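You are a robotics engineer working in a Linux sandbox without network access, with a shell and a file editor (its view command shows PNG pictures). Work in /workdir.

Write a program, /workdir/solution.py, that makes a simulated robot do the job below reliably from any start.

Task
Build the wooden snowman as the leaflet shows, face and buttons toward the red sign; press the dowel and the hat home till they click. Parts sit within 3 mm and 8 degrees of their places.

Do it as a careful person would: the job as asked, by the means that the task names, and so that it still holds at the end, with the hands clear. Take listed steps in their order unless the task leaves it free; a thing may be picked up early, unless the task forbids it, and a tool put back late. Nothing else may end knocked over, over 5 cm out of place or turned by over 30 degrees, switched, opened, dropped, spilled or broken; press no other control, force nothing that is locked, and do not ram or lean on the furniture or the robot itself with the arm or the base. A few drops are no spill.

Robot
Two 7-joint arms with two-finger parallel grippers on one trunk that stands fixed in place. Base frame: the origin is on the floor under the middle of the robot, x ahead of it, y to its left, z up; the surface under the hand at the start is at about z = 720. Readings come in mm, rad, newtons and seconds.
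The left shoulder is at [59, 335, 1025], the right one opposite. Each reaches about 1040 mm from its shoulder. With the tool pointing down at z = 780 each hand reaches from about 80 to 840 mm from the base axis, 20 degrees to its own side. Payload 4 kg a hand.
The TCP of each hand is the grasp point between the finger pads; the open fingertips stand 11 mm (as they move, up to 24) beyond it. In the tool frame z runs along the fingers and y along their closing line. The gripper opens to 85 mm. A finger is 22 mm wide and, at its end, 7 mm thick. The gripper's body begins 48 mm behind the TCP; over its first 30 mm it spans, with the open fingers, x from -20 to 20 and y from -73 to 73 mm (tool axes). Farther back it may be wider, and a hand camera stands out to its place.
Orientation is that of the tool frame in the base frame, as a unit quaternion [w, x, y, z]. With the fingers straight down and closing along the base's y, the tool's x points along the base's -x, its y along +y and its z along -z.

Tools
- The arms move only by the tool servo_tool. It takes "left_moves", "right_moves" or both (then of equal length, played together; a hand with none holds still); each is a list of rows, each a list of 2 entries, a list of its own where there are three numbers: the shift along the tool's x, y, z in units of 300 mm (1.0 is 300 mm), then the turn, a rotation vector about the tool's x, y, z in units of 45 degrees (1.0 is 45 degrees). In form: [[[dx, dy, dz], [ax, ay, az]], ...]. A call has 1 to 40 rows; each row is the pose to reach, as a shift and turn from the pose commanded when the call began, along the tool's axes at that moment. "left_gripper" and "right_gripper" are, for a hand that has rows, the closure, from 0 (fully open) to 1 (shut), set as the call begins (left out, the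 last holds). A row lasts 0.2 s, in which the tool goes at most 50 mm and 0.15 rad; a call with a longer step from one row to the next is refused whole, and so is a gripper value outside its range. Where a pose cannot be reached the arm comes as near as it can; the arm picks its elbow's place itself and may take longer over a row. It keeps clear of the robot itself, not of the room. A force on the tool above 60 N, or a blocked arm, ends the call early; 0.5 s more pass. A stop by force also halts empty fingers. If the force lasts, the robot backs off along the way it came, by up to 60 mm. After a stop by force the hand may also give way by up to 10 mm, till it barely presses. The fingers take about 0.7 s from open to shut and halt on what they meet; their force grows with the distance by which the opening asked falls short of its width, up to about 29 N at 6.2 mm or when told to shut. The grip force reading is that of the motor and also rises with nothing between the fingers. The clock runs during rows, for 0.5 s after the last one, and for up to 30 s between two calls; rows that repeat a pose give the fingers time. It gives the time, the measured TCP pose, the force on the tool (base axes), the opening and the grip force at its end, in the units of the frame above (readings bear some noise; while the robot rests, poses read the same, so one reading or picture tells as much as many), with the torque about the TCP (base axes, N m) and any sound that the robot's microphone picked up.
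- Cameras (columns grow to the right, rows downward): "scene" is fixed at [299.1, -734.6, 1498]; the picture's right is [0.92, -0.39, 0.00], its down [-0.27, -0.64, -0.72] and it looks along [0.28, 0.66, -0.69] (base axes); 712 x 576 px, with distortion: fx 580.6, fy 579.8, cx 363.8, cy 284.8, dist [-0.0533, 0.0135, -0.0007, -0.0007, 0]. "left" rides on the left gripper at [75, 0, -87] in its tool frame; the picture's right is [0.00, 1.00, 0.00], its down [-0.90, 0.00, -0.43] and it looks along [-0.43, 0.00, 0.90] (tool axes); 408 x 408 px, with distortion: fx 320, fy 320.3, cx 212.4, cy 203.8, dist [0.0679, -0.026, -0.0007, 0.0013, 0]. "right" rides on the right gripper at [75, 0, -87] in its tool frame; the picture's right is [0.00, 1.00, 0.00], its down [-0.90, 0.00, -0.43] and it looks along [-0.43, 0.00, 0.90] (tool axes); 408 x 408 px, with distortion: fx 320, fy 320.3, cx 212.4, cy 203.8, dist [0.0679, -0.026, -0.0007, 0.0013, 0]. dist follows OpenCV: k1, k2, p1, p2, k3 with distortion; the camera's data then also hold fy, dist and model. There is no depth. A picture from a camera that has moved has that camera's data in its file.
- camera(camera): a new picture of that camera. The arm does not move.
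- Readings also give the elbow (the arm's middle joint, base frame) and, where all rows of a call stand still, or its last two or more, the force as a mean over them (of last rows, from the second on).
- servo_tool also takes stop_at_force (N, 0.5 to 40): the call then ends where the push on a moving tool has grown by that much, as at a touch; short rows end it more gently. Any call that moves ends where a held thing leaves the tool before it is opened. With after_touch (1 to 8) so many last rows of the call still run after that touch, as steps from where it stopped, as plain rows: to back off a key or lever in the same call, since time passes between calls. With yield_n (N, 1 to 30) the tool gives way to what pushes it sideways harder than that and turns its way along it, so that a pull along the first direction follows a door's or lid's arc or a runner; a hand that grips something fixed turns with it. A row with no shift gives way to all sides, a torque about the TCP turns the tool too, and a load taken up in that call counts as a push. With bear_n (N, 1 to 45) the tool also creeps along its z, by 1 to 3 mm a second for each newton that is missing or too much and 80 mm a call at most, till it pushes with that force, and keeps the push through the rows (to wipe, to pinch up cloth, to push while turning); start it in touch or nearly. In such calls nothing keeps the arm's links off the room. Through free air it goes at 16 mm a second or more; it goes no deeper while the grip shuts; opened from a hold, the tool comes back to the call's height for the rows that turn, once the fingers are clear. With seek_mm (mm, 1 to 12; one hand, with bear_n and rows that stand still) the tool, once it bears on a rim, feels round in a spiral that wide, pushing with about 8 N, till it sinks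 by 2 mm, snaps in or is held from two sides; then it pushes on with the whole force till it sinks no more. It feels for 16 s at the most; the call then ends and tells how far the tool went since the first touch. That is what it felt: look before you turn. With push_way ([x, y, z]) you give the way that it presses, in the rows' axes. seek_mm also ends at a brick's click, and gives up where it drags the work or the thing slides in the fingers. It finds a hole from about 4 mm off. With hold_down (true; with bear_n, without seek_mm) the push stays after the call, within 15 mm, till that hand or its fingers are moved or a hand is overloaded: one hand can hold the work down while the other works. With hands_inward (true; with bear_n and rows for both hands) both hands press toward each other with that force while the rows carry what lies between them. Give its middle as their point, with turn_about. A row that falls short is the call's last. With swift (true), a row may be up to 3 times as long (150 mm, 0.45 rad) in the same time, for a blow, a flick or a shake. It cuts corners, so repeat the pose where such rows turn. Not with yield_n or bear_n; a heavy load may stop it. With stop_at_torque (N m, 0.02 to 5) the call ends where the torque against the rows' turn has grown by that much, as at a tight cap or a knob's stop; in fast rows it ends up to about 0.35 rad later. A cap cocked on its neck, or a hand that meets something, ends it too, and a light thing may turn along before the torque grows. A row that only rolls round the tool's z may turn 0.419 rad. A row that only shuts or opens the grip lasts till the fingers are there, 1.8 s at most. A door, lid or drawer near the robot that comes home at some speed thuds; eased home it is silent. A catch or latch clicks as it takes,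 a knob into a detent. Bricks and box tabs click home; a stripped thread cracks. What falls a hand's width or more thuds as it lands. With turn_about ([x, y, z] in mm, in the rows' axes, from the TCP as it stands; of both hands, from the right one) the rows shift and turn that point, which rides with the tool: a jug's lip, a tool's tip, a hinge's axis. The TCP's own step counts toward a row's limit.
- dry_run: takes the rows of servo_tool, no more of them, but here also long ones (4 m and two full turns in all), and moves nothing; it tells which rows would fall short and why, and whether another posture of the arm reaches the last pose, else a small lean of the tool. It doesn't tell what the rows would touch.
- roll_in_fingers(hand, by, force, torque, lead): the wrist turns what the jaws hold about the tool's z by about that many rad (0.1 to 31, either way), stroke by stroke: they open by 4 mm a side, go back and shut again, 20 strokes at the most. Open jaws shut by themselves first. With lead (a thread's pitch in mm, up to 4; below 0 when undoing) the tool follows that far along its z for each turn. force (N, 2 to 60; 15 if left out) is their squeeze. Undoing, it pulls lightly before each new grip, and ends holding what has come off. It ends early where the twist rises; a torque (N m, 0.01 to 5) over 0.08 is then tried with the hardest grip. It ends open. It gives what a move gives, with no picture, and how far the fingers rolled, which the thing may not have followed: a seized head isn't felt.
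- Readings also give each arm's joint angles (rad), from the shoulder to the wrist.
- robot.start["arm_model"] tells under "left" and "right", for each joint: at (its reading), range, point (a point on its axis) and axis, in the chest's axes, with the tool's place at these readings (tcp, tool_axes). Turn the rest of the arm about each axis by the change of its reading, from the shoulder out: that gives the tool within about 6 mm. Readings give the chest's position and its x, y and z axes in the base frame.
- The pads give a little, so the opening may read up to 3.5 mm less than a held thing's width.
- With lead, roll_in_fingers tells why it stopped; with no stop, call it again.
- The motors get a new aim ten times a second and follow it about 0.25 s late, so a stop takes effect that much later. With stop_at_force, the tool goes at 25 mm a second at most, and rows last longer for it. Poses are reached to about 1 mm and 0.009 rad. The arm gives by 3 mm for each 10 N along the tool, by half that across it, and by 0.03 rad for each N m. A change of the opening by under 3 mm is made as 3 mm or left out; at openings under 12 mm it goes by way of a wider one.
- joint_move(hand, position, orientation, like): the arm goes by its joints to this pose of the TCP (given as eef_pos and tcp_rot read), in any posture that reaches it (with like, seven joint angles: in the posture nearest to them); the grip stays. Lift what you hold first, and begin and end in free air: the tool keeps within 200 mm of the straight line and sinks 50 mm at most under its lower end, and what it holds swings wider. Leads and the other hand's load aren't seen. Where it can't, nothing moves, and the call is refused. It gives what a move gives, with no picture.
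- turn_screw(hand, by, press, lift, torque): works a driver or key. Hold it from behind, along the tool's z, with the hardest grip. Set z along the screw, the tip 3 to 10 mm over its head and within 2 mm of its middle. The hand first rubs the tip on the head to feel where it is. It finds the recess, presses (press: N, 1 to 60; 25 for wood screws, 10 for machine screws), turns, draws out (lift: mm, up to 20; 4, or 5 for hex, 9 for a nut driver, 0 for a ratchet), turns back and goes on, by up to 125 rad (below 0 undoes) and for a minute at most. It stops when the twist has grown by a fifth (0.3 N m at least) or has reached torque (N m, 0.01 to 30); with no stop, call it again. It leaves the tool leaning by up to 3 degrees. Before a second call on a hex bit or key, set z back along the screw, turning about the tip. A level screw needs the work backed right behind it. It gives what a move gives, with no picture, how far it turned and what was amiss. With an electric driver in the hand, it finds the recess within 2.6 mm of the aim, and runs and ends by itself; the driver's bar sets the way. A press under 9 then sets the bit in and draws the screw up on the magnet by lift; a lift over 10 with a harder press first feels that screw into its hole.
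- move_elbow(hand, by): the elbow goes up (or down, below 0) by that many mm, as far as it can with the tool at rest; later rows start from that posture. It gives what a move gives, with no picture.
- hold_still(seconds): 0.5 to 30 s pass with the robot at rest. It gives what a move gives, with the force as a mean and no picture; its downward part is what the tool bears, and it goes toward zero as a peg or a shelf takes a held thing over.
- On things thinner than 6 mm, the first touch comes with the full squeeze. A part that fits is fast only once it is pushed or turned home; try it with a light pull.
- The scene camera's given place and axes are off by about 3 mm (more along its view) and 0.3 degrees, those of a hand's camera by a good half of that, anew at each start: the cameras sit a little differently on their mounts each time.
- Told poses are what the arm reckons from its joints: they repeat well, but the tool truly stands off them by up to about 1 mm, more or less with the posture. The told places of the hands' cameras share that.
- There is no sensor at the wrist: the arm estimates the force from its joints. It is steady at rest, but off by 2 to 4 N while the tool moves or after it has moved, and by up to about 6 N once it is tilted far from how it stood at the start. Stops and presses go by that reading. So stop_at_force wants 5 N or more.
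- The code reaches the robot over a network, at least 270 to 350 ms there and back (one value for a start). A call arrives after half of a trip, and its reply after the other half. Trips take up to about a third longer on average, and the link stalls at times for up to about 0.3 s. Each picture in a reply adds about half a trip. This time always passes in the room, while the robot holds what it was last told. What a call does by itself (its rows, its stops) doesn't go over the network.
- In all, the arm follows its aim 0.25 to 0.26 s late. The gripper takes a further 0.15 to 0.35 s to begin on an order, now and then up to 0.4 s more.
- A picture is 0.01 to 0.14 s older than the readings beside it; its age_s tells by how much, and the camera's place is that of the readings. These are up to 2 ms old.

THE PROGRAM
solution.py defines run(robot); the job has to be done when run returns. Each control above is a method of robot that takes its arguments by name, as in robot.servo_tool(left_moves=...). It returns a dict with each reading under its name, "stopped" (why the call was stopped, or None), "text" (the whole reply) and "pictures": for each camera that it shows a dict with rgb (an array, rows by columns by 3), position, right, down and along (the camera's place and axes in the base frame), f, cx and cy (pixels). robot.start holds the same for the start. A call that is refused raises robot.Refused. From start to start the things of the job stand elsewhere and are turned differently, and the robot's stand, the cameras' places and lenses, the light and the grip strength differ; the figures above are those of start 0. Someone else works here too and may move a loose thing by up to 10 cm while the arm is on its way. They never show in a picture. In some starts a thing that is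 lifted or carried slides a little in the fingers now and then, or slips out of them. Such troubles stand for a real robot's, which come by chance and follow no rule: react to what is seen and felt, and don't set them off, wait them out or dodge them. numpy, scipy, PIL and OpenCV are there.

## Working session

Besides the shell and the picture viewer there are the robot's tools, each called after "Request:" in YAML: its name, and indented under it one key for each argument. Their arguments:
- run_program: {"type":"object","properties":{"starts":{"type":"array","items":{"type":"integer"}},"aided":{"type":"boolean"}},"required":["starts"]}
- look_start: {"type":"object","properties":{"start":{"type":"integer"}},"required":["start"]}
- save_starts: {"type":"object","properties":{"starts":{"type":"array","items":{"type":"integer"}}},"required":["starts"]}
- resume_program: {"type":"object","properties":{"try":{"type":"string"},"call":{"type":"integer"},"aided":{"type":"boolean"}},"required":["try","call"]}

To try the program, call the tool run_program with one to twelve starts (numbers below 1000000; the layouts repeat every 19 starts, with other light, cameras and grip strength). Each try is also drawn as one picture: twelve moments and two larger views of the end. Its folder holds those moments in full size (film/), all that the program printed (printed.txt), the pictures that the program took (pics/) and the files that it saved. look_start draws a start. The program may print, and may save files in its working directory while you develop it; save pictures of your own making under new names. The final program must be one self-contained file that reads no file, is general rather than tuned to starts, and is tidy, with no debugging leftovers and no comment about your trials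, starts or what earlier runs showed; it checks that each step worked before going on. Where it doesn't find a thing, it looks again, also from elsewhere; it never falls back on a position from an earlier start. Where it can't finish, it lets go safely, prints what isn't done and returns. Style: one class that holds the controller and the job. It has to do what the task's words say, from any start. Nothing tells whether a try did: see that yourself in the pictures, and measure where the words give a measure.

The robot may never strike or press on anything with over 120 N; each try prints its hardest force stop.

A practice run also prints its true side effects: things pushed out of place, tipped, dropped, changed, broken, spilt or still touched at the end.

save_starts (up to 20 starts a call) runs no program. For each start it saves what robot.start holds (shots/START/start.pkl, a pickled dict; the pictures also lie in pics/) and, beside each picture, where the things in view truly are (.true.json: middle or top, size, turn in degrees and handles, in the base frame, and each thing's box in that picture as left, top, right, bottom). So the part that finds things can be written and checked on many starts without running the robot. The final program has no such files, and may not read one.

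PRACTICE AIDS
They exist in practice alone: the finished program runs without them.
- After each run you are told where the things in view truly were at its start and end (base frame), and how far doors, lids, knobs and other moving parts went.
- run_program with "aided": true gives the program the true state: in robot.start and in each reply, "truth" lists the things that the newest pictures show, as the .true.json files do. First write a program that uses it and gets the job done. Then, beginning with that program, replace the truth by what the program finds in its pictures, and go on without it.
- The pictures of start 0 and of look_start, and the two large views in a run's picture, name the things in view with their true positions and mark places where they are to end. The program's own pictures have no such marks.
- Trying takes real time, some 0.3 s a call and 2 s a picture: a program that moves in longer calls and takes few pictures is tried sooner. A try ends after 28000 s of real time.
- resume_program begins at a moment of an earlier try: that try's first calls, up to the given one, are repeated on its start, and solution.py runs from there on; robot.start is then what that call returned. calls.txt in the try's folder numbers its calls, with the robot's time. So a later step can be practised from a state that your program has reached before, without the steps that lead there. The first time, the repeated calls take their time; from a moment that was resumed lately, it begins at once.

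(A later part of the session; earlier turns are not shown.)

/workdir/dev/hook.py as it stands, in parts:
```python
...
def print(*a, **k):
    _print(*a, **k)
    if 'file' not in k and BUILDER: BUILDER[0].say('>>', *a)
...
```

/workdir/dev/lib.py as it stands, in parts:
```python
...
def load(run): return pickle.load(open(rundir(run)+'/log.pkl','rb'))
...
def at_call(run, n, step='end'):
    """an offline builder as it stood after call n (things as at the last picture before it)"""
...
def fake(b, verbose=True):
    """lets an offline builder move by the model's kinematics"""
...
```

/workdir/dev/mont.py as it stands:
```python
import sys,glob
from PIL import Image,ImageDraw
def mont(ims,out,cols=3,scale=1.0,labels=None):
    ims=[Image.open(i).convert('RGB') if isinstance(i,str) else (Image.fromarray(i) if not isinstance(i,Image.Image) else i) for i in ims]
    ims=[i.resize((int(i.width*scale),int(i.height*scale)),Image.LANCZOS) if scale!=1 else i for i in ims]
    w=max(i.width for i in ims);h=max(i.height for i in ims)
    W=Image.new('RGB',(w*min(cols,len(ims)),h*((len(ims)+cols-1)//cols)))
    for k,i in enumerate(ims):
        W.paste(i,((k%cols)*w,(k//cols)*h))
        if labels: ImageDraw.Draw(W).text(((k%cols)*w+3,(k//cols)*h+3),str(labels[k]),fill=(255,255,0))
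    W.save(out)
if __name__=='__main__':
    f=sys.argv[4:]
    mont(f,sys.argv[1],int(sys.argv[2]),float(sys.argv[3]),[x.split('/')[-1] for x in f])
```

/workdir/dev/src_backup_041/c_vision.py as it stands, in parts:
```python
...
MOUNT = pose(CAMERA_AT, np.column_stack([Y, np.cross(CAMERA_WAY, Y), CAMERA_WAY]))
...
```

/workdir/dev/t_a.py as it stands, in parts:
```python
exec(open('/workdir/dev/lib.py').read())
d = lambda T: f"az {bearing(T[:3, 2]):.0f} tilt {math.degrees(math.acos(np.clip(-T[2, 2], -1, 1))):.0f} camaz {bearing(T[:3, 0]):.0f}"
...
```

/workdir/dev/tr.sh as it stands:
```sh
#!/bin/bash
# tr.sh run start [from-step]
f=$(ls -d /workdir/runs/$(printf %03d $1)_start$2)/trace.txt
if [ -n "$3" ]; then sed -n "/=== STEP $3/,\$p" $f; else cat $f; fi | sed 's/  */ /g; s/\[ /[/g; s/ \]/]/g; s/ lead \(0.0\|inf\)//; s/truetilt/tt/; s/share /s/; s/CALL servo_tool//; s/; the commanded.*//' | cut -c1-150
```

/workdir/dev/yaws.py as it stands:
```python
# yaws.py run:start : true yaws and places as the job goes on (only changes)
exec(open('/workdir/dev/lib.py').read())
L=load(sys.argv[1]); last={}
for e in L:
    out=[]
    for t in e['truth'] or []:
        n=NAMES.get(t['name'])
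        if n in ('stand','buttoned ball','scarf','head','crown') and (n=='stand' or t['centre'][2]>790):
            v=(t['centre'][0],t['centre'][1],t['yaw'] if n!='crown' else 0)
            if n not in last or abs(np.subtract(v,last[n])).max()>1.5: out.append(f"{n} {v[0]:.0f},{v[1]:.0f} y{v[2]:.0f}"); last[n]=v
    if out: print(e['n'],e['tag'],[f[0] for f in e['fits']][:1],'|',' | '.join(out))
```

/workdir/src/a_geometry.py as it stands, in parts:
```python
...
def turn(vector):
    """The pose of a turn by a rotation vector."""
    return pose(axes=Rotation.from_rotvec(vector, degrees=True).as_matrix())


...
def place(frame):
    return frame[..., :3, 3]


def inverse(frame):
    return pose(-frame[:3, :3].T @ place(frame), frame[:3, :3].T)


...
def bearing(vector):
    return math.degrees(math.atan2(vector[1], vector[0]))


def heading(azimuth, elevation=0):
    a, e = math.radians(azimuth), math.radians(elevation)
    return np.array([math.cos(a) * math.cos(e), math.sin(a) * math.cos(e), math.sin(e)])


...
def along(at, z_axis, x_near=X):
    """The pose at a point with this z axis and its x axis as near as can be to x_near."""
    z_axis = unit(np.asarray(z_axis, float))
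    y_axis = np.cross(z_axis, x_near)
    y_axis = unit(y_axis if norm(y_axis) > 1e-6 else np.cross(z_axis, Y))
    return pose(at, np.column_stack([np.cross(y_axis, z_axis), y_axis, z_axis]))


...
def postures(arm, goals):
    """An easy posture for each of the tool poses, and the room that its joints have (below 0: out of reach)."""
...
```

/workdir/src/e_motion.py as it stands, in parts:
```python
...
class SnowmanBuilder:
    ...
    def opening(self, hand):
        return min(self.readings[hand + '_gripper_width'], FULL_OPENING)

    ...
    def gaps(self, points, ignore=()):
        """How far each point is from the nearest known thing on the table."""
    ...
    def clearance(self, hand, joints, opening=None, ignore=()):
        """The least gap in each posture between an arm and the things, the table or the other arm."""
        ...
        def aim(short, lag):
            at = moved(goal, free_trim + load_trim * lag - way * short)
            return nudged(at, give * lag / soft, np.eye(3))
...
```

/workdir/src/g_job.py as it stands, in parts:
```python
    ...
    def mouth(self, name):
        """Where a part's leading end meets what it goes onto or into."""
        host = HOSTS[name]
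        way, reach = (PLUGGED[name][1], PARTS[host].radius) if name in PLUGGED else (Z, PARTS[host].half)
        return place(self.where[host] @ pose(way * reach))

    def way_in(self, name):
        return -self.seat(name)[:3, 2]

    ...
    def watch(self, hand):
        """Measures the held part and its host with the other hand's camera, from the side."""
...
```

```bash
cd /workdir && dev/tr.sh 42 37 "crown" | head -130
```

```text
[359 751s] === STEP crown
[361 755s] inspect crown r 1 [677.6 -496.3 738.1] az -0.2 tilt 1.2 s0.89 err [0.6 -0.3 -0.9] yaw 119.8 tt 0
[363 758s] inspect crown r 2 [678.1 -495.2 737.1] az -132.5 tilt 84.2 s0.53 err [-59.9 17.8 -1.9] yaw -6.5 tt 0
[363 758s] PLAN crown right cost 55 pick az 48 tilt 6 camaz 48 put az 95 tilt 90 camaz 146 [644. -116. 888.] yaw -85 grip [0. 0. 12.]
[367 767s] take crown r 1 [677.8 -493.3 736.] az -132.4 tilt 84.2 s0.35 err [-60.2 19.7 -3.] yaw -6.4 tt 0
[367 767s] >> crown: the crown is no longer where it was
[371 779s] inspect crown r 1 [678.1 -495.2 736.] az 0.0 tilt 0.0 s0.00 err [-59.9 17.8 -3.] yaw 126.0 tt 0
[375 787s] inspect crown r 1 [641.6 -116.3 888.9] az -176.0 tilt 5.2 s0.46 err [-96.4 396.7 149.9] yaw -50.0 tt 0
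[377 791s] inspect crown r 2 [635.2 -116.8 877.2] az -174.6 tilt 16.6 s0.51 err [-102.8 396.2 138.2] yaw -48.6 tt 0
[377 791s] >> crown: no hand can get at the crown
[381 798s] inspect crown r 1 [630.8 -112.6 880.5] az -71.4 tilt 85.0 s0.47 err [-107.2 400.4 141.5] yaw 54.6 tt 0
[383 801s] inspect crown r 2 [652.2 -122. 852.9] az 161.2 tilt 91.5 s0.50 err [-85.8 391. 113.9] yaw -72.8 tt 0
[383 801s] >> crown: no hand can get at the crown
[387 812s] inspect crown r 1 [652.2 -122. 852.9] az 0.0 tilt 0.0 s0.00 err [-85.8 391. 113.9] yaw 126.0 tt 0
[391 822s] inspect crown r 1 [645.1 -116. 887.8] az -174.1 tilt 2.1 s0.48 err [-92.9 397. 148.8] yaw -48.1 tt 0
[393 826s] inspect crown r 2 [643.8 -116.2 888.9] az -175.3 tilt 1.2 s0.49 err [-94.2 396.8 149.9] yaw -49.3 tt 0
[403 851s] inspect crown r 1 [738.6 -513.4 738.3] az -0.3 tilt 4.1 s0.80 err [0.6 -0.4 -0.7] yaw 125.7 tt 0
[405 858s] inspect crown r 2 [738.2 -514.2 739.1] az -0.1 tilt 1.5 s0.86 err [0.2 -1.2 0.1] yaw 125.9 tt 0
[405 858s] PLAN crown right cost 28 pick az -90 tilt 15 camaz -90 put az -85 tilt 15 camaz -85 [644. -116. 888.] yaw 5 grip [0. -0. 14.3]
[408 868s] take crown r 1 [737.9 -514.2 739.] az -0.1 tilt 0.0 s1.00 err [-0.1 -1.2 0.] yaw 125.9 tt 0
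[415 881s] see_load crown r 1 [596.5 -116.3 910.8] az 4.9 tilt 0.1 s1.00 err [0.5 -0.3 -0.2] yaw 125.9 tt 0
[415 881s] see_host stand r 1 [643.9 -116.6 736.] az -175.2 tilt 0.0 s1.00 err [-0.1 -0.6 -0.] yaw -0.2 tt 0
[415 881s] see_host dowel r 1 [644.1 -116.7 810.] az -0.4 tilt 0.3 s1.00 err [0.1 -0.7 -0.] yaw -5.4 tt 0
[424 893s] pushed crown short 0.4 clicks 1
[429 898s]  None ['heard: snap']
[430 901s] pushed crown short -12.3 clicks 2
[434 907s] inspect crown r 1 [644.1 -114.8 888.4] az 4.1 tilt 2.1 s0.94 err [1.1 1.2 -0.6] yaw 125.1 tt 0
[436 911s] inspect crown r 2 [644. -117. 889.2] az 4.6 tilt 2.1 s0.91 err [1. -1. 0.2] yaw 125.6 tt 0
[436 911s] === DONE crown
[436 911s] === STEP nose
[438 914s] inspect nose l 1 [586. 155.1 742.5] az 30.0 tilt 89.9 s1.00 err [1. 0.1 0.5] yaw -0.1 tt 0
[440 918s] inspect nose l 2 [585.6 154.9 742.] az -2.9 tilt 89.3 s1.00 err [0.6 -0.1 -0.] yaw -0.3 tt 0
[440 918s] PLAN nose right cost 70 pick az -0 tilt 45 camaz 180 put az -0 tilt 45 camaz 180 [560. 20. 731.] yaw 0 grip [12.1 0. 17.3]
[444 929s] take nose r 1 [585.5 154.3 742.] az -0.3 tilt 90.0 s1.00 err [0.5 -0.7 0.] yaw -0.3 tt 0
[451 940s] see_load nose r 1 [559. 19.9 756.4] az -0.3 tilt 90.0 s0.00 err [0. -1.1 -0.6] yaw -0.3 tt 2
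[461 958s] inspect nose l 1 [560.1 20.9 731.8] az -169.4 tilt 90.4 s1.00 err [0.1 -0.1 0.8] yaw 0.4 tt 0
[463 961s] inspect nose l 2 [560.4 21.5 733.] az -150.1 tilt 91.0 s0.94 err [0.4 0.5 2.] yaw 0.5 tt 0
[463 961s] PLAN nose right cost 33 pick az 0 tilt 5 camaz -180 put az 89 tilt 60 camaz -179 [617. -119. 854.] yaw -85 grip [-8.8 0. 21.9]
[466 970s] take nose r 1 [560.1 20.7 731.5] az -179.7 tilt 90.0 s0.96 err [0.1 -0.3 0.5] yaw 0.3 tt 0
[473 981s] >> REFUSED joint_move it found no way there; nothing moved
[475 985s] see_load nose r 1 [643.1 -156.6 874.4] az -138.2 tilt 90.2 s0.70 err [-0.9 -0.6 0.4] yaw 0.1 tt 60
[475 985s] see_host stand r 1 [643. -117. 736.] az -175.2 tilt 0.0 s1.00 err [0. -1. 0.] yaw -0.2 tt 0
[475 985s] see_host head r 1 [643.4 -116.3 854.] az -175.0 tilt 0.6 s0.89 err [-0.6 -0.3 -0.] yaw -1.0 tt 0
[477 988s] >> REFUSED joint_move it found no way there; nothing moved
[480 997s] see_load nose l 1 [593.3 -119.7 853.5] az -82.5 tilt 90.0 s0.95 err [0.3 0.3 -0.5] yaw -0.2 tt 61
[480 997s] watch head l 1 [643.6 -116.3 853.1] az -175.0 tilt 0.6 s0.89 err [-0.4 -0.3 -0.9] yaw -1.0 tt 0
[494 1022s] pushed crown short 1.7 clicks 2
[500 1031s] pushed nose short -6.2 clicks 2
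[503 1034s] pushed nose short -12.7 clicks 2
[512 1057s] inspect nose r 1 [617.8 -117.7 852.8] az -9.7 tilt 88.9 s0.98 err [0.8 2.3 -2.2] yaw -4.5 tt 60
[516 1070s] inspect nose r 2 [617.8 -119.8 853.8] az 4.9 tilt 86.9 s0.98 err [0.8 0.2 -1.2] yaw -0.6 tt 60
[519 1079s] pushed nose short 65.7 clicks 2
[523 1089s] inspect nose r 1 [619.1 -121.6 853.4] az -8.0 tilt 87.7 s1.00 err [1.1 -1.6 -0.6] yaw -1.6 tt 60
[526 1096s] inspect nose r 2 [618.3 -120.1 854.1] az 21.5 tilt 89.3 s0.97 err [0.3 -0.1 0.1] yaw 0.6 tt 60
[526 1096s] === DONE nose
[526 1096s] === STEP left twig
[528 1100s] inspect left twig l 1 [565. 247.3 741.4] az -71.2 tilt 88.8 s0.89 err [0. 0.3 -0.6] yaw -0.7 tt 0
[530 1103s] inspect left twig l 2 [565.2 247.5 741.9] az -108.1 tilt 88.5 s0.91 err [0.2 0.5 -0.1] yaw -0.9 tt 0
[530 1103s] PLAN left twig left cost 27 pick az -91 tilt 62 camaz -91 put az -86 tilt 37 camaz -86 [642. -81. 828.] yaw -86 grip [-8. 0. 22.8]
[533 1111s] take left twig l 1 [565.2 247.3 742.] az -90.3 tilt 90.0 s0.87 err [0.2 0.3 -0.] yaw -0.3 tt 0
[540 1124s] see_load left twig l 1 [652.7 -57.3 839.] az -85.9 tilt 65.1 s0.83 err [0.7 0.7 1.] yaw 0.1 tt 25
[540 1124s] see_host stand l 1 [644.1 -115.8 736.] az -175.2 tilt 0.0 s0.94 err [1.1 0.2 0.] yaw -0.2 tt 0
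[540 1124s] see_host buttoned ball l 1 [643.7 -116.2 811.] az -172.1 tilt 0.4 s0.96 err [0.7 -0.2 0.] yaw -0.1 tt 0
[541 1131s] >> left twig: there is no free way to the snowman with the left twig
[563 1167s] inspect left twig r 1 [651.3 -52.7 758.] az 93.7 tilt 93.5 s0.77 err [-2.7 4.3 13.] yaw 5.1 tt 31
[565 1174s] inspect left twig r 2 [654.7 -57. 744.5] az 91.7 tilt 118.7 s0.87 err [0.7 0. -0.5] yaw 0.7 tt 31
[565 1174s] >> left twig: no hand can get at the left twig
[569 1185s] inspect left twig r 1 [654.2 -56.5 744.7] az 99.9 tilt 94.0 s0.76 err [0.2 0.5 -0.3] yaw 4.9 tt 31
[571 1192s] inspect left twig r 2 [654.3 -57.1 745.] az 88.9 tilt 119.7 s0.85 err [0.3 -0.1 0.] yaw 0.4 tt 31
[571 1192s] >> left twig: no hand can get at the left twig
[575 1200s] inspect left twig r 1 [663.6 -73.6 744.6] az 132.5 tilt 89.6 s0.88 err [9.6 -16.6 -0.4] yaw -159.8 tt 31
[579 1212s] inspect left twig r 2 [654.7 -56.8 744.1] az 85.2 tilt 119.7 s0.88 err [0.7 0.2 -0.9] yaw 0.6 tt 31
[579 1212s] >> left twig: no hand can get at the left twig
[583 1218s] inspect left twig r 1 [654. -57.7 747.3] az 115.6 tilt 96.6 s0.84 err [0. -0.7 2.3] yaw 10.5 tt 31
[585 1221s] inspect left twig r 2 [656.8 -57.9 740.8] az 132.1 tilt 97.2 s0.62 err [2.8 -0.9 -4.2] yaw 10.2 tt 31
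[589 1227s] inspect left twig r 1 [639.2 -80.2 828.9] az -88.9 tilt 62.0 s0.56 err [-14.8 -23.2 83.9] yaw 2.6 tt 31
[592 1235s] inspect left twig r 2 [638. -79.1 829.4] az -98.7 tilt 63.8 s0.51 err [-16. -22.1 84.4] yaw 0.9 tt 31
[603 1265s] inspect left twig l 1 [803.1 8. 729.6] az 95.3 tilt 85.5 s0.52 err [149.1 65. -15.4] yaw 173.0 tt 31
[605 1270s] inspect left twig l 2 [804.3 3.6 725.3] az -100.1 tilt 91.4 s0.48 err [150.3 60.6 -19.7] yaw 175.0 tt 31
[605 1270s] >> left twig: cannot make out how the left twig lies
[610 1283s] inspect left twig l 1 [803.4 8.3 729.] az 94.3 tilt 88.1 s0.56 err [149.4 65.3 -16.] yaw 174.0 tt 31
[612 1287s] inspect left twig l 2 [805.3 5.8 723.2] az -135.0 tilt 88.8 s0.55 err [151.3 62.8 -21.8] yaw -5.0 tt 31
[616 1294s] inspect left twig r 1 [638.4 -79.9 827.5] az -84.9 tilt 67.0 s0.59 err [-15.6 -22.9 82.5] yaw -1.7 tt 31
[619 1305s] inspect left twig r 2 [637.4 -80. 828.3] az -94.6 tilt 66.3 s0.55 err [-16.6 -23. 83.3] yaw -3.8 tt 31
[630 1332s] inspect left twig r 1 [654.9 -58.1 743.6] az 109.4 tilt 86.8 s0.75 err [0.9 -1.1 -1.4] yaw -174.9 tt 31
[632 1340s] inspect left twig r 2 [629.7 -70.3 734.4] az 55.0 tilt 86.8 s0.45 err [-24.3 -13.3 -10.6] yaw 102.5 tt 31
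[632 1340s] >> left twig: cannot make out how the left twig lies
[636 1351s] inspect left twig r 1 [654.9 -57.2 743.3] az 96.2 tilt 95.4 s0.73 err [0.9 -0.2 -1.7] yaw 4.5 tt 31
[638 1358s] inspect left twig r 2 [643.1 -39.9 800.4] az 46.3 tilt 96.9 s0.40 err [-10.9 17.1 55.4] yaw 0.8 tt 31
[642 1368s] inspect left twig r 1 [638.1 -80.2 828.1] az -87.0 tilt 66.1 s0.48 err [-15.9 -23.2 83.1] yaw -2.2 tt 31
[644 1374s] inspect left twig r 2 [637.1 -80.1 828.7] az -70.8 tilt 63.7 s0.49 err [-16.9 -23.1 83.7] yaw 3.0 tt 31
[655 1405s] inspect left twig r 1 [658.2 -60.2 730.3] az 120.1 tilt 92.8 s0.69 err [4.2 -3.2 -14.7] yaw 6.0 tt 31
[657 1413s] inspect left twig r 2 [657.3 -59.2 737.4] az 95.7 tilt 102.1 s0.55 err [3.3 -2.2 -7.6] yaw 6.0 tt 31
[657 1413s] >> left twig: cannot make out how the left twig lies
[657 1413s] === FAILED left twig
[658 1420s] >> Not done: left twig, right twig
```

```bash
cd /workdir && dev/tr.sh 42 22 "nose" | head -90; echo; dev/tr.sh 42 29 "buttoned ball" | head -40
```

```text
[354 719s] === STEP nose
[356 722s] inspect nose l 1 [585.9 154.4 742.5] az -7.7 tilt 89.9 s0.97 err [0.9 -0.6 0.5] yaw 0.4 tt 0
[358 726s] inspect nose l 2 [585.8 154.4 742.6] az 49.9 tilt 89.8 s1.00 err [0.8 -0.6 0.6] yaw 0.2 tt 0
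[358 726s] PLAN nose right cost 64 pick az 0 tilt 45 camaz -180 put az -0 tilt 45 camaz 180 [540. 20. 731.] yaw 0 grip [12.1 0. 17.3]
[364 746s] take nose r 1 [585.9 155. 742.] az -0.0 tilt 90.0 s1.00 err [0.9 0. 0.] yaw -0.0 tt 0
[371 757s] see_load nose r 1 [539.8 19.7 757.1] az 0.0 tilt 90.0 s0.94 err [0.8 -0.3 0.1] yaw -0.3 tt 0
[381 778s] inspect nose l 1 [539.5 19.6 731.4] az 10.5 tilt 89.8 s1.00 err [0.5 -0.4 0.4] yaw 0.1 tt 0
[383 782s] inspect nose l 2 [539.5 19.5 731.] az 5.5 tilt 89.6 s0.99 err [0.5 -0.5 0.] yaw -0.1 tt 0
[383 782s] PLAN nose right cost 27 pick az -0 tilt 5 camaz 180 put az 84 tilt 60 camaz 175 [617. -114. 854.] yaw -90 grip [-8.8 0. 21.9]
[386 793s] take nose r 1 [540. 20.3 731.5] az 0.2 tilt 90.0 s0.96 err [1. 0.3 0.5] yaw 0.2 tt 0
[395 815s] see_load nose r 1 [630.8 -162.2 874.3] az -173.1 tilt 90.8 s0.66 err [0.8 -1.2 1.3] yaw -0.0 tt 60
[395 815s] see_host stand r 1 [646.6 -113. 736.] az 179.6 tilt 0.0 s1.00 err [-0.4 -0. -0.] yaw -0.4 tt 0
[395 815s] see_host head r 1 [646.6 -112.6 854.] az 179.1 tilt 0.7 s0.92 err [0.6 0.4 0.] yaw -0.9 tt 0
[398 823s] see_load nose l 1 [595.4 -111.5 854.1] az -38.5 tilt 89.1 s0.91 err [0.4 -0.5 0.1] yaw 1.2 tt 61
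[398 823s] watch head l 1 [645.1 -112.6 854.8] az 179.1 tilt 0.6 s0.81 err [-0.9 0.4 0.8] yaw -0.9 tt 0
[410 844s] pushed crown short 2.2 clicks 2
[416 852s] pushed nose short -6.4 clicks 2
[419 855s] pushed nose short -13.1 clicks 2
[428 871s] inspect nose r 1 [619.5 -112. 854.4] az -12.0 tilt 87.1 s0.98 err [0.5 -1. 0.4] yaw 1.5 tt 57
[431 882s] inspect nose r 2 [619.5 -112. 854.4] az -10.8 tilt 88.3 s0.99 err [0.5 -1. 0.4] yaw -0.6 tt 57
[436 901s] pushed nose short 65.6 clicks 2
[440 907s] inspect nose r 1 [618.9 -109.6 853.6] az -15.2 tilt 87.6 s1.00 err [-0.1 1.4 -0.4] yaw 0.4 tt 57
[444 918s] inspect nose r 2 [619.5 -111.6 854.4] az -22.8 tilt 87.7 s0.93 err [0.5 -0.6 0.4] yaw -1.1 tt 57
[444 918s] === DONE nose
[444 918s] === STEP left twig
[446 921s] inspect left twig l 1 [565. 246.7 742.] az 32.1 tilt 90.2 s0.77 err [0. -0.3 0.] yaw -0.1 tt 0
[448 924s] inspect left twig l 2 [565. 246.6 741.7] az 167.3 tilt 90.2 s0.87 err [-0. -0.4 -0.3] yaw -0.0 tt 0
[448 924s] PLAN left twig left cost 27 pick az -90 tilt 62 camaz -90 put az -91 tilt 37 camaz -91 [648. -78. 828.] yaw -91 grip [-8. 0. 22.8]
[451 933s] take left twig l 1 [565.5 246.6 742.] az 89.9 tilt 90.0 s0.92 err [0.5 -0.4 -0.] yaw -0.1 tt 0
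[459 949s] see_load left twig l 1 [635.4 -56.4 838.3] az -91.0 tilt 65.1 s0.81 err [0.4 -0.4 0.3] yaw -0.0 tt 25
[459 949s] see_host stand l 1 [646.7 -113.6 736.] az 179.6 tilt 0.0 s0.95 err [-0.3 -0.6 0.] yaw -0.4 tt 0
[459 949s] see_host buttoned ball l 1 [646.5 -113.8 811.] az 178.2 tilt 0.4 s0.98 err [-0.5 -0.8 -0.] yaw 0.2 tt 0
[464 963s] see_load left twig r 1 [648.4 -52.3 840.5] az -92.0 tilt 64.7 s1.00 err [0.4 0.7 0.5] yaw -0.5 tt 26
[464 963s] watch buttoned ball r 1 [646.6 -112.6 811.3] az 178.2 tilt 0.3 s0.95 err [-0.4 0.4 0.3] yaw 0.2 tt 0
[477 988s] pushed crown short 2.3 clicks 2
[483 995s] pushed left twig short -6.5 clicks 2
[490 1004s] pushed left twig short -14.8 clicks 2
[498 1024s] inspect left twig r 1 [646.9 -76. 827.8] az -90.1 tilt 66.1 s0.99 err [-0.1 1. 0.8] yaw -1.4 tt 24
[501 1033s] inspect left twig r 2 [646.1 -76.1 828.2] az -92.0 tilt 66.1 s0.95 err [-0.9 0.9 1.2] yaw -1.8 tt 24
[501 1033s] === DONE left twig
[501 1033s] === STEP right twig
[503 1039s] inspect right twig r 1 [574.7 -448.6 742.2] az 154.7 tilt 89.6 s0.79 err [-0.3 -1.6 0.2] yaw -0.4 tt 0
[505 1043s] inspect right twig r 2 [574.7 -448.4 742.6] az -25.5 tilt 90.3 s0.85 err [-0.3 -1.4 0.6] yaw -0.1 tt 0
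[505 1043s] PLAN right twig right cost 33 pick az 90 tilt 57 camaz 90 put az 88 tilt 32 camaz 88 [645. -149. 828.] yaw 88 grip [-7.6 0. 23.5]
[508 1049s] take right twig r 1 [574.5 -447.9 742.] az -90.1 tilt 90.0 s0.91 err [-0.5 -0.9 0.] yaw -0.1 tt 0
[515 1062s] see_load right twig r 1 [656.1 -172.2 838.5] az 88.4 tilt 65.5 s0.86 err [0.1 -0.2 0.5] yaw 0.4 tt 25
[515 1062s] see_host stand r 1 [646.9 -113. 736.] az 179.6 tilt 0.0 s1.00 err [-0.1 -0. 0.] yaw -0.4 tt 0
[515 1062s] see_host buttoned ball r 1 [646.3 -113.4 811.] az 178.5 tilt 0.1 s0.91 err [0.3 -0.4 0.] yaw -0.5 tt 0
[520 1079s] see_load right twig l 1 [645.3 -175.1 839.7] az 89.0 tilt 65.5 s0.86 err [0.3 -1.1 -0.3] yaw 0.4 tt 25
[520 1079s] watch buttoned ball l 1 [646.3 -113.5 810.7] az 178.5 tilt 0.1 s0.92 err [0.3 -0.5 -0.3] yaw -0.5 tt 0
[534 1101s] pushed crown short 2.1 clicks 2
[540 1108s] pushed right twig short -6.5 clicks 2
[547 1117s] pushed right twig short -15.5 clicks 2
[553 1128s] inspect right twig r 1 [643.6 -149.9 828.1] az 86.3 tilt 65.4 s0.98 err [-0.4 -1.9 0.1] yaw 2.5 tt 24
[555 1134s] inspect right twig r 2 [643.8 -149.3 828.] az 86.3 tilt 65.9 s0.96 err [-0.2 -1.3 -0.] yaw 1.7 tt 24
[561 1155s] pushed twigs short -1.3 clicks 2
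[564 1161s] inspect right twig r 1 [643.8 -150.3 828.4] az 87.3 tilt 67.1 s1.00 err [-0.2 -1.3 0.4] yaw 1.3 tt 24
[566 1165s] inspect right twig r 2 [644.1 -150. 827.8] az 87.2 tilt 66.1 s0.91 err [0.1 -1. -0.2] yaw 0.8 tt 24
[566 1165s] === DONE right twig
[568 1168s] === STEP buttoned ball
[571 1178s] inspect buttoned ball r 1 [646.3 -112.8 811.1] az 176.4 tilt 0.2 s0.92 lead 2.3 err [-0.7 -0.8 0.1] yaw 0.4 tt 0
[573 1183s] inspect buttoned ball r 2 [646.4 -112.8 811.] az 176.3 tilt 0.3 s0.93 lead 3.1 err [-0.6 -0.8 -0.] yaw 0.3 tt 0
[573 1183s] PLAN buttoned ball left cost 65 pick az -94 tilt 90 camaz -12 put az -90 tilt 90 camaz -39 [647. -112. 811.] yaw -180 grip [0. -0. 10.]
[575 1187s] take buttoned ball l 1 [646.6 -113.2 811.] az 176.3 tilt 0.0 s0.92 err [-0.4 -1.2 0.] yaw 0.3 tt 0
[584 1203s] inspect buttoned ball r 1 [645.8 -113.7 811.3] az -180.0 tilt 0.1 s0.97 lead 2.1 err [-0.2 -0.7 0.3] yaw 0.0 tt 0
[588 1218s] inspect buttoned ball r 2 [646.4 -113.2 810.7] az -179.8 tilt 0.2 s0.93 lead 4.3 err [0.4 -0.2 -0.3] yaw 0.2 tt 0
[588 1218s] === DONE buttoned ball
[588 1218s] === STEP scarf
[590 1223s] inspect scarf r 1 [644.4 -111.8 834.] az 177.5 tilt 3.8 s0.89 err [-6.6 -1.8 -0.] yaw -2.5 tt 0
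[594 1238s] inspect scarf r 2 [646.7 -111.9 832.4] az 173.4 tilt 2.9 s0.77 err [-4.3 -1.9 -1.6] yaw -6.6 tt 0
[594 1238s] PLAN scarf left cost 66 pick az -7 tilt 82 camaz -7 put az 0 tilt 82 camaz 0 [647. -112. 834.] yaw -180 grip [-10. -0. 12.]
[599 1259s] take scarf l 1 [645.2 -112.8 834.] az 173.6 tilt 0.0 s0.89 err [-5.8 -2.8 -0.] yaw -6.4 tt 0
[608 1273s] inspect scarf r 1 [646.9 -114.1 833.6] az -136.3 tilt 5.8 s0.81 err [-4.1 -4.1 -0.4] yaw 36.7 tt 0
[614 1294s] inspect scarf r 2 [646.1 -113.1 832.4] az -170.7 tilt 1.4 s0.75 err [-4.9 -3.1 -1.6] yaw 2.3 tt 0
[614 1294s] PLAN scarf left cost 78 pick az 9 tilt 75 camaz -171 put az 0 tilt 75 camaz -180 [647. -112. 834.] yaw -180 grip [9.8 -0. 12.6]
[618 1310s] take scarf l 1 [645.8 -113.3 834.] az -170.7 tilt 0.0 s0.72 err [-5.2 -3.3 -0.] yaw 2.3 tt 0
[628 1334s] inspect scarf r 1 [651.1 -121.7 833.9] az -160.9 tilt 1.1 s0.75 err [-0.9 -9.7 -0.1] yaw 22.1 tt 0
[631 1343s] inspect scarf r 2 [647.2 -113.7 832.6] az -173.2 tilt 0.6 s0.83 err [-4.8 -1.7 -1.4] yaw 9.8 tt 0
[631 1343s] PLAN scarf left cost 92 pick az 7 tilt 75 camaz 7 put az 0 tilt 75 camaz 0 [647. -112. 834.] yaw -180 grip [-9.8 -0. 12.6]
[633 1350s] take scarf l 1 [646.1 -114.1 834.] az -173.1 tilt 0.0 s0.95 err [-5.9 -2.1 -0.] yaw 9.9 tt 0
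[642 1364s] inspect scarf r 1 [646.3 -116. 833.6] az -165.0 tilt 4.0 s0.97 err [-5.7 -4. -0.4] yaw 25.0 tt 0
[648 1384s] inspect scarf r 2 [646.6 -112.8 832.5] az 171.7 tilt 2.4 s0.80 err [-5.4 -0.8 -1.5] yaw 1.7 tt 0
[648 1384s] PLAN scarf left cost 102 pick az -8 tilt 82 camaz 172 put az 0 tilt 82 camaz -180 [647. -112. 834.] yaw -180 grip [10. -0. 12.]
[653 1401s] take scarf l 1 [646. -114. 834.1] az 171.0 tilt 0.0 s0.77 err [-6. -2. 0.1] yaw 1.0 tt 0
[663 1424s] inspect scarf r 1 [647.3 -115.5 833.8] az -175.7 tilt 1.6 s0.87 err [-4.7 -3.5 -0.2] yaw 4.3 tt 0
[665 1429s] inspect scarf r 2 [646.9 -114.2 832.9] az -177.8 tilt 1.6 s0.82 err [-5.1 -2.2 -1.1] yaw 2.2 tt 0
[665 1429s] === DONE scarf
[665 1429s] === STEP head
[667 1435s] inspect head r 1 [647.4 -114.5 853.7] az 179.7 tilt 0.3 s0.86 lead 2.4 err [0.4 -0.5 -0.3] yaw -0.3 tt 0
[671 1447s] inspect head r 2 [647. -114.8 853.6] az 179.6 tilt 0.4 s0.86 lead 3.1 err [-0. -0.8 -0.4] yaw -0.4 tt 0

[127 264s] === STEP buttoned ball
[129 268s] inspect buttoned ball l 1 [498.2 35.9 744.5] az 6.7 tilt 0.4 s0.98 lead 1.5 err [-0.8 -1.1 -0.5] yaw -0.3 tt 0
[131 272s] inspect buttoned ball l 2 [499.2 36.6 745.7] az 6.6 tilt 0.2 s0.95 lead 2.6 err [0.2 -0.4 0.7] yaw -0.4 tt 0
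[131 272s] PLAN buttoned ball left cost 15 pick az -158 tilt 30 camaz -158 put az 15 tilt 30 camaz 15 [645. -65. 811.] yaw 180 grip [0. 0. 10.]
[134 279s] take buttoned ball l 1 [499.1 36.5 745.] az 6.6 tilt 0.0 s0.98 err [0.1 -0.5 0.] yaw -0.4 tt 0
[140 288s]  stopped in row 5 (left hand): the held thing left the tool
[141 290s]  None ['heard: thud']
[141 296s] >> buttoned ball: the buttoned ball slipped out of the fingers
[147 303s] inspect buttoned ball r 1 [644.8 -66.2 812.7] az -154.5 tilt 0.6 s0.34 lead 0.3 err [433.8 -227.2 789.7] yaw -64.5 tt 136
[149 309s] inspect buttoned ball r 2 [645.5 -65.2 812.] az 177.7 tilt 0.0 s0.30 err [434.5 -226.2 789.] yaw -92.3 tt 136
[175 374s] >> buttoned ball: no hand can get there
[177 385s] >> buttoned ball: no hand can get there
[179 387s] >> buttoned ball: no hand can get there
[181 389s] >> buttoned ball: no hand can get there
[183 391s] >> buttoned ball: no hand can get there
[185 394s] >> buttoned ball: no hand can get there
[185 394s] === FAILED buttoned ball
[187 402s] >> Not done: buttoned ball, scarf, head, brim, crown, nose, left twig, right twig
```

```bash
cd /workdir && cat > dev/t_b.py <<'EOF'
exec(open('/workdir/dev/lib.py').read())
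for r,n in (('42:38',422),('42:27',492)):
    b=fake(at_call(r,n))
    hand='left'; load=b.held[hand]
    way=b.way_in(load.name); target=b.mouth(load.name)
    print(r,'tool',place(b.aim['left']),place(b.aim['right']),b.opening('right'))
    for side in (1,-1):
      for aside in (75,95,115):
        for rise in (5,15,25,35):
            w=heading(bearing(way)+side*aside,rise)
            gap=b.gaps(target+np.outer(np.linspace(30,140,14),w),('buttoned ball',)).min()
            eye=along(target+w*140,-w)
            G=[eye@turn(Z*roll)@turn(X*-8)@inverse(MOUNT) for roll in range(0,360,30)]
            j,room=postures(b.arms['right'],G)
            cl=b.clearance('right',j,85)
            ok=(room>.12)&(cl>12)
            print(side,aside,rise,f'gap {gap:.1f}',ok.sum(),np.flatnonzero(ok))
    og=b.go
    def go(hand,goal,*a,**k):
        r=og(hand,goal,*a,**k); print('go',hand,place(goal).round(),r); return r
    b.go=go; b.picture=lambda h:None
    try: b.watch('left')
    except Exception as e: print(repr(e))
EOF
python dev/t_b.py
```

```text
42:38 tool [596.8   2.6 862.6] [486.8 -39.9 922.3] 85.0
1 75 5 gap 14.4 0 []
1 75 15 gap 11.9 0 []
1 75 25 gap 10.5 0 []
1 75 35 gap 8.6 0 []
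1 95 5 gap 20.1 0 []
1 95 15 gap 18.1 0 []
1 95 25 gap 16.6 0 []
1 95 35 gap 14.6 0 []
1 115 5 gap 25.2 0 []
1 115 15 gap 23.5 0 []
1 115 25 gap 21.8 0 []
1 115 35 gap 19.6 0 []
-1 75 5 gap 16.6 0 []
-1 75 15 gap 14.3 0 []
-1 75 25 gap 8.5 1 [2]
-1 75 35 gap 4.1 3 [1 2 3]
-1 95 5 gap 22.1 0 []
-1 95 15 gap 20.3 0 []
-1 95 25 gap 18.7 1 [3]
-1 95 35 gap 16.6 2 [2 3]
-1 115 5 gap 26.8 0 []
-1 115 15 gap 25.2 0 []
-1 115 25 gap 23.5 2 [3 4]
-1 115 35 gap 21.2 0 []
go right [539. -49. 807.] False
go right [540. -46. 804.] False
go right [543. -69. 820.] False
go right [544. -49. 795.] False
go right [542. -56. 801.] False
go right [540. -56. 808.] False
go right [544. -36. 796.] False
go right [545. -33. 794.] False
RuntimeError('no hand can get there')Traceback (most recent call last):
  File "/workdir/dev/t_b.py", line 3, in <module>
    b=fake(at_call(r,n))
           ~~~~~~~^^^^^
  File "<string>", line 63, in at_call
TypeError: 'types.SimpleNamespace' object is not callable
```

```bash
cd /workdir && dev/tr.sh 42 22 "nose" | tail -32; python dev/yaws.py 42:22 | tail -22; python - <<'EOF'
exec(open('/workdir/dev/lib.py').read())
L=load('42:22')
for e in L:
    if e['n']>560:
        print(e['n'],e['tag'],[(t['centre'],t['yaw'],t['tilt']) for t in e['truth'] if 'nose' in t['name']])
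EOF
```

```text
[631 1343s] inspect scarf r 2 [647.2 -113.7 832.6] az -173.2 tilt 0.6 s0.83 err [-4.8 -1.7 -1.4] yaw 9.8 tt 0
[631 1343s] PLAN scarf left cost 92 pick az 7 tilt 75 camaz 7 put az 0 tilt 75 camaz 0 [647. -112. 834.] yaw -180 grip [-9.8 -0. 12.6]
[633 1350s] take scarf l 1 [646.1 -114.1 834.] az -173.1 tilt 0.0 s0.95 err [-5.9 -2.1 -0.] yaw 9.9 tt 0
[642 1364s] inspect scarf r 1 [646.3 -116. 833.6] az -165.0 tilt 4.0 s0.97 err [-5.7 -4. -0.4] yaw 25.0 tt 0
[648 1384s] inspect scarf r 2 [646.6 -112.8 832.5] az 171.7 tilt 2.4 s0.80 err [-5.4 -0.8 -1.5] yaw 1.7 tt 0
[648 1384s] PLAN scarf left cost 102 pick az -8 tilt 82 camaz 172 put az 0 tilt 82 camaz -180 [647. -112. 834.] yaw -180 grip [10. -0. 12.]
[653 1401s] take scarf l 1 [646. -114. 834.1] az 171.0 tilt 0.0 s0.77 err [-6. -2. 0.1] yaw 1.0 tt 0
[663 1424s] inspect scarf r 1 [647.3 -115.5 833.8] az -175.7 tilt 1.6 s0.87 err [-4.7 -3.5 -0.2] yaw 4.3 tt 0
[665 1429s] inspect scarf r 2 [646.9 -114.2 832.9] az -177.8 tilt 1.6 s0.82 err [-5.1 -2.2 -1.1] yaw 2.2 tt 0
[665 1429s] === DONE scarf
[665 1429s] === STEP head
[667 1435s] inspect head r 1 [647.4 -114.5 853.7] az 179.7 tilt 0.3 s0.86 lead 2.4 err [0.4 -0.5 -0.3] yaw -0.3 tt 0
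[671 1447s] inspect head r 2 [647. -114.8 853.6] az 179.6 tilt 0.4 s0.86 lead 3.1 err [-0. -0.8 -0.4] yaw -0.4 tt 0
[671 1447s] === DONE head
[671 1447s] === STEP crown
[673 1452s] inspect crown r 1 [647.2 -113.1 888.1] az -28.7 tilt 1.5 s0.94 err [0.2 0.9 0.1] yaw -146.7 tt 0
[677 1464s] inspect crown r 2 [647.3 -114.1 888.6] az -27.3 tilt 1.7 s0.83 err [0.3 -0.1 0.6] yaw -145.3 tt 0
[677 1464s] === DONE crown
[677 1464s] === STEP nose
[679 1467s] inspect nose r 1 [620.1 -114.8 853.9] az -8.8 tilt 89.9 s0.98 err [2.1 -0.8 -0.1] yaw 0.5 tt 60
[681 1469s] CALL joint_move None ['heard: thud']
[683 1478s] inspect nose r 2 [619.2 -113.4 855.2] az 175.7 tilt 93.0 s0.54 err [0.2 1.6 103.2] yaw -92.4 tt 91
[683 1478s] === DONE nose
[683 1478s] === STEP left twig
[685 1486s] inspect left twig r 1 [648.6 -77.7 828.] az -91.3 tilt 65.9 s0.94 err [-0.4 0.3 1.] yaw -1.6 tt 24
[689 1494s] inspect left twig r 2 [649.2 -77.7 827.9] az -88.4 tilt 65.6 s0.94 err [0.2 0.3 0.9] yaw -0.3 tt 24
[689 1494s] === DONE left twig
[689 1494s] === STEP right twig
[691 1498s] inspect right twig r 1 [646.3 -152.1 827.9] az 78.7 tilt 65.6 s0.90 err [0.3 -0.1 -0.1] yaw 2.1 tt 25
[695 1512s] inspect right twig r 2 [645.9 -152.2 828.] az 94.5 tilt 65.6 s0.92 err [-0.1 -0.2 0.] yaw -0.1 tt 25
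[695 1512s] === DONE right twig
[696 1516s] >> The snowman is built.
3 overview [] | stand 645,-115 y-90
149 sight ['buttoned ball'] | buttoned ball 596,-174 y-90
165 find_stand [] | buttoned ball 646,-116 y-90
185 sight ['scarf'] | scarf 660,-158 y-90
195 insert ['scarf'] | scarf 651,-114 y-89
243 sight ['head'] | head 657,-116 y-87
260 find_stand [] | head 644,-115 y-90
314 sight ['crown'] | crown 621,-127 y0
333 inspect ['crown'] | buttoned ball 647,-112 y-90 | scarf 651,-110 y-90 | head 646,-112 y-90 | crown 646,-112 y0 | stand 647,-113 y-90
350 inspect ['crown'] | crown 645,-114 y0
428 inspect ['nose'] | buttoned ball 647,-113 y-92 | scarf 651,-111 y-92 | head 646,-113 y-93
553 inspect ['right twig'] | scarf 651,-109 y-93 | crown 645,-112 y0
564 inspect ['right twig'] | buttoned ball 647,-112 y-94
584 inspect ['buttoned ball'] | buttoned ball 646,-113 y-90 | scarf 651,-110 y-90 | head 646,-113 y-90
608 inspect ['scarf'] | scarf 651,-110 y-83 | head 647,-113 y-83 | crown 647,-113 y0
628 inspect ['scarf'] | scarf 652,-112 y-93 | head 647,-114 y-93
642 inspect ['scarf'] | scarf 652,-112 y-100 | head 647,-114 y-100
663 inspect ['scarf'] | scarf 652,-112 y-90 | head 647,-114 y-90
683 inspect ['nose'] | buttoned ball 647,-115 y-92 | scarf 653,-113 y-93 | head 648,-115 y-93 | crown 648,-115 y0 | stand 647,-115 y-92
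564 inspect [([619.0, -111.0, 854.0], 177.0, 60)]
566 inspect [([619.0, -111.0, 854.0], 177.0, 60)]
568 find_stand [([619.0, -111.0, 854.0], 177.0, 60)]
571 inspect [([619.0, -111.0, 854.0], 177.0, 60)]
573 inspect [([619.0, -111.0, 854.0], 177.0, 60)]
575 take [([619.0, -111.0, 854.0], 177.0, 60)]
584 inspect [([619.0, -113.0, 854.0], -179.0, 60)]
588 inspect [([619.0, -113.0, 854.0], -179.0, 60)]
590 inspect [([619.0, -113.0, 854.0], -179.0, 60)]
594 inspect [([619.0, -113.0, 854.0], -179.0, 60)]
599 take [([619.0, -113.0, 854.0], -179.0, 60)]
608 inspect [([620.0, -116.0, 854.0], -173.0, 60)]
614 inspect [([620.0, -116.0, 854.0], -173.0, 60)]
618 take [([620.0, -116.0, 854.0], -173.0, 60)]
628 inspect [([619.0, -112.0, 854.0], 177.0, 60)]
631 inspect [([619.0, -112.0, 854.0], 177.0, 60)]
633 take [([619.0, -112.0, 854.0], 177.0, 60)]
642 inspect [([619.0, -109.0, 854.0], 169.0, 60)]
648 inspect [([619.0, -109.0, 854.0], 169.0, 60)]
653 take [([619.0, -109.0, 854.0], 169.0, 60)]
663 inspect [([618.0, -114.0, 854.0], 180.0, 60)]
665 inspect [([618.0, -114.0, 854.0], 180.0, 60)]
667 inspect [([618.0, -114.0, 854.0], 180.0, 60)]
671 inspect [([618.0, -114.0, 854.0], 180.0, 60)]
673 inspect [([618.0, -114.0, 854.0], 180.0, 60)]
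677 inspect [([618.0, -114.0, 854.0], 180.0, 60)]
679 inspect [([618.0, -114.0, 854.0], 180.0, 60)]
683 inspect [([619.0, -115.0, 752.0], -84.0, 91)]
685 inspect [([619.0, -115.0, 752.0], -84.0, 91)]
689 inspect [([619.0, -115.0, 752.0], -84.0, 91)]
691 inspect [([619.0, -115.0, 752.0], -84.0, 91)]
695 inspect [([619.0, -115.0, 752.0], -84.0, 91)]
```

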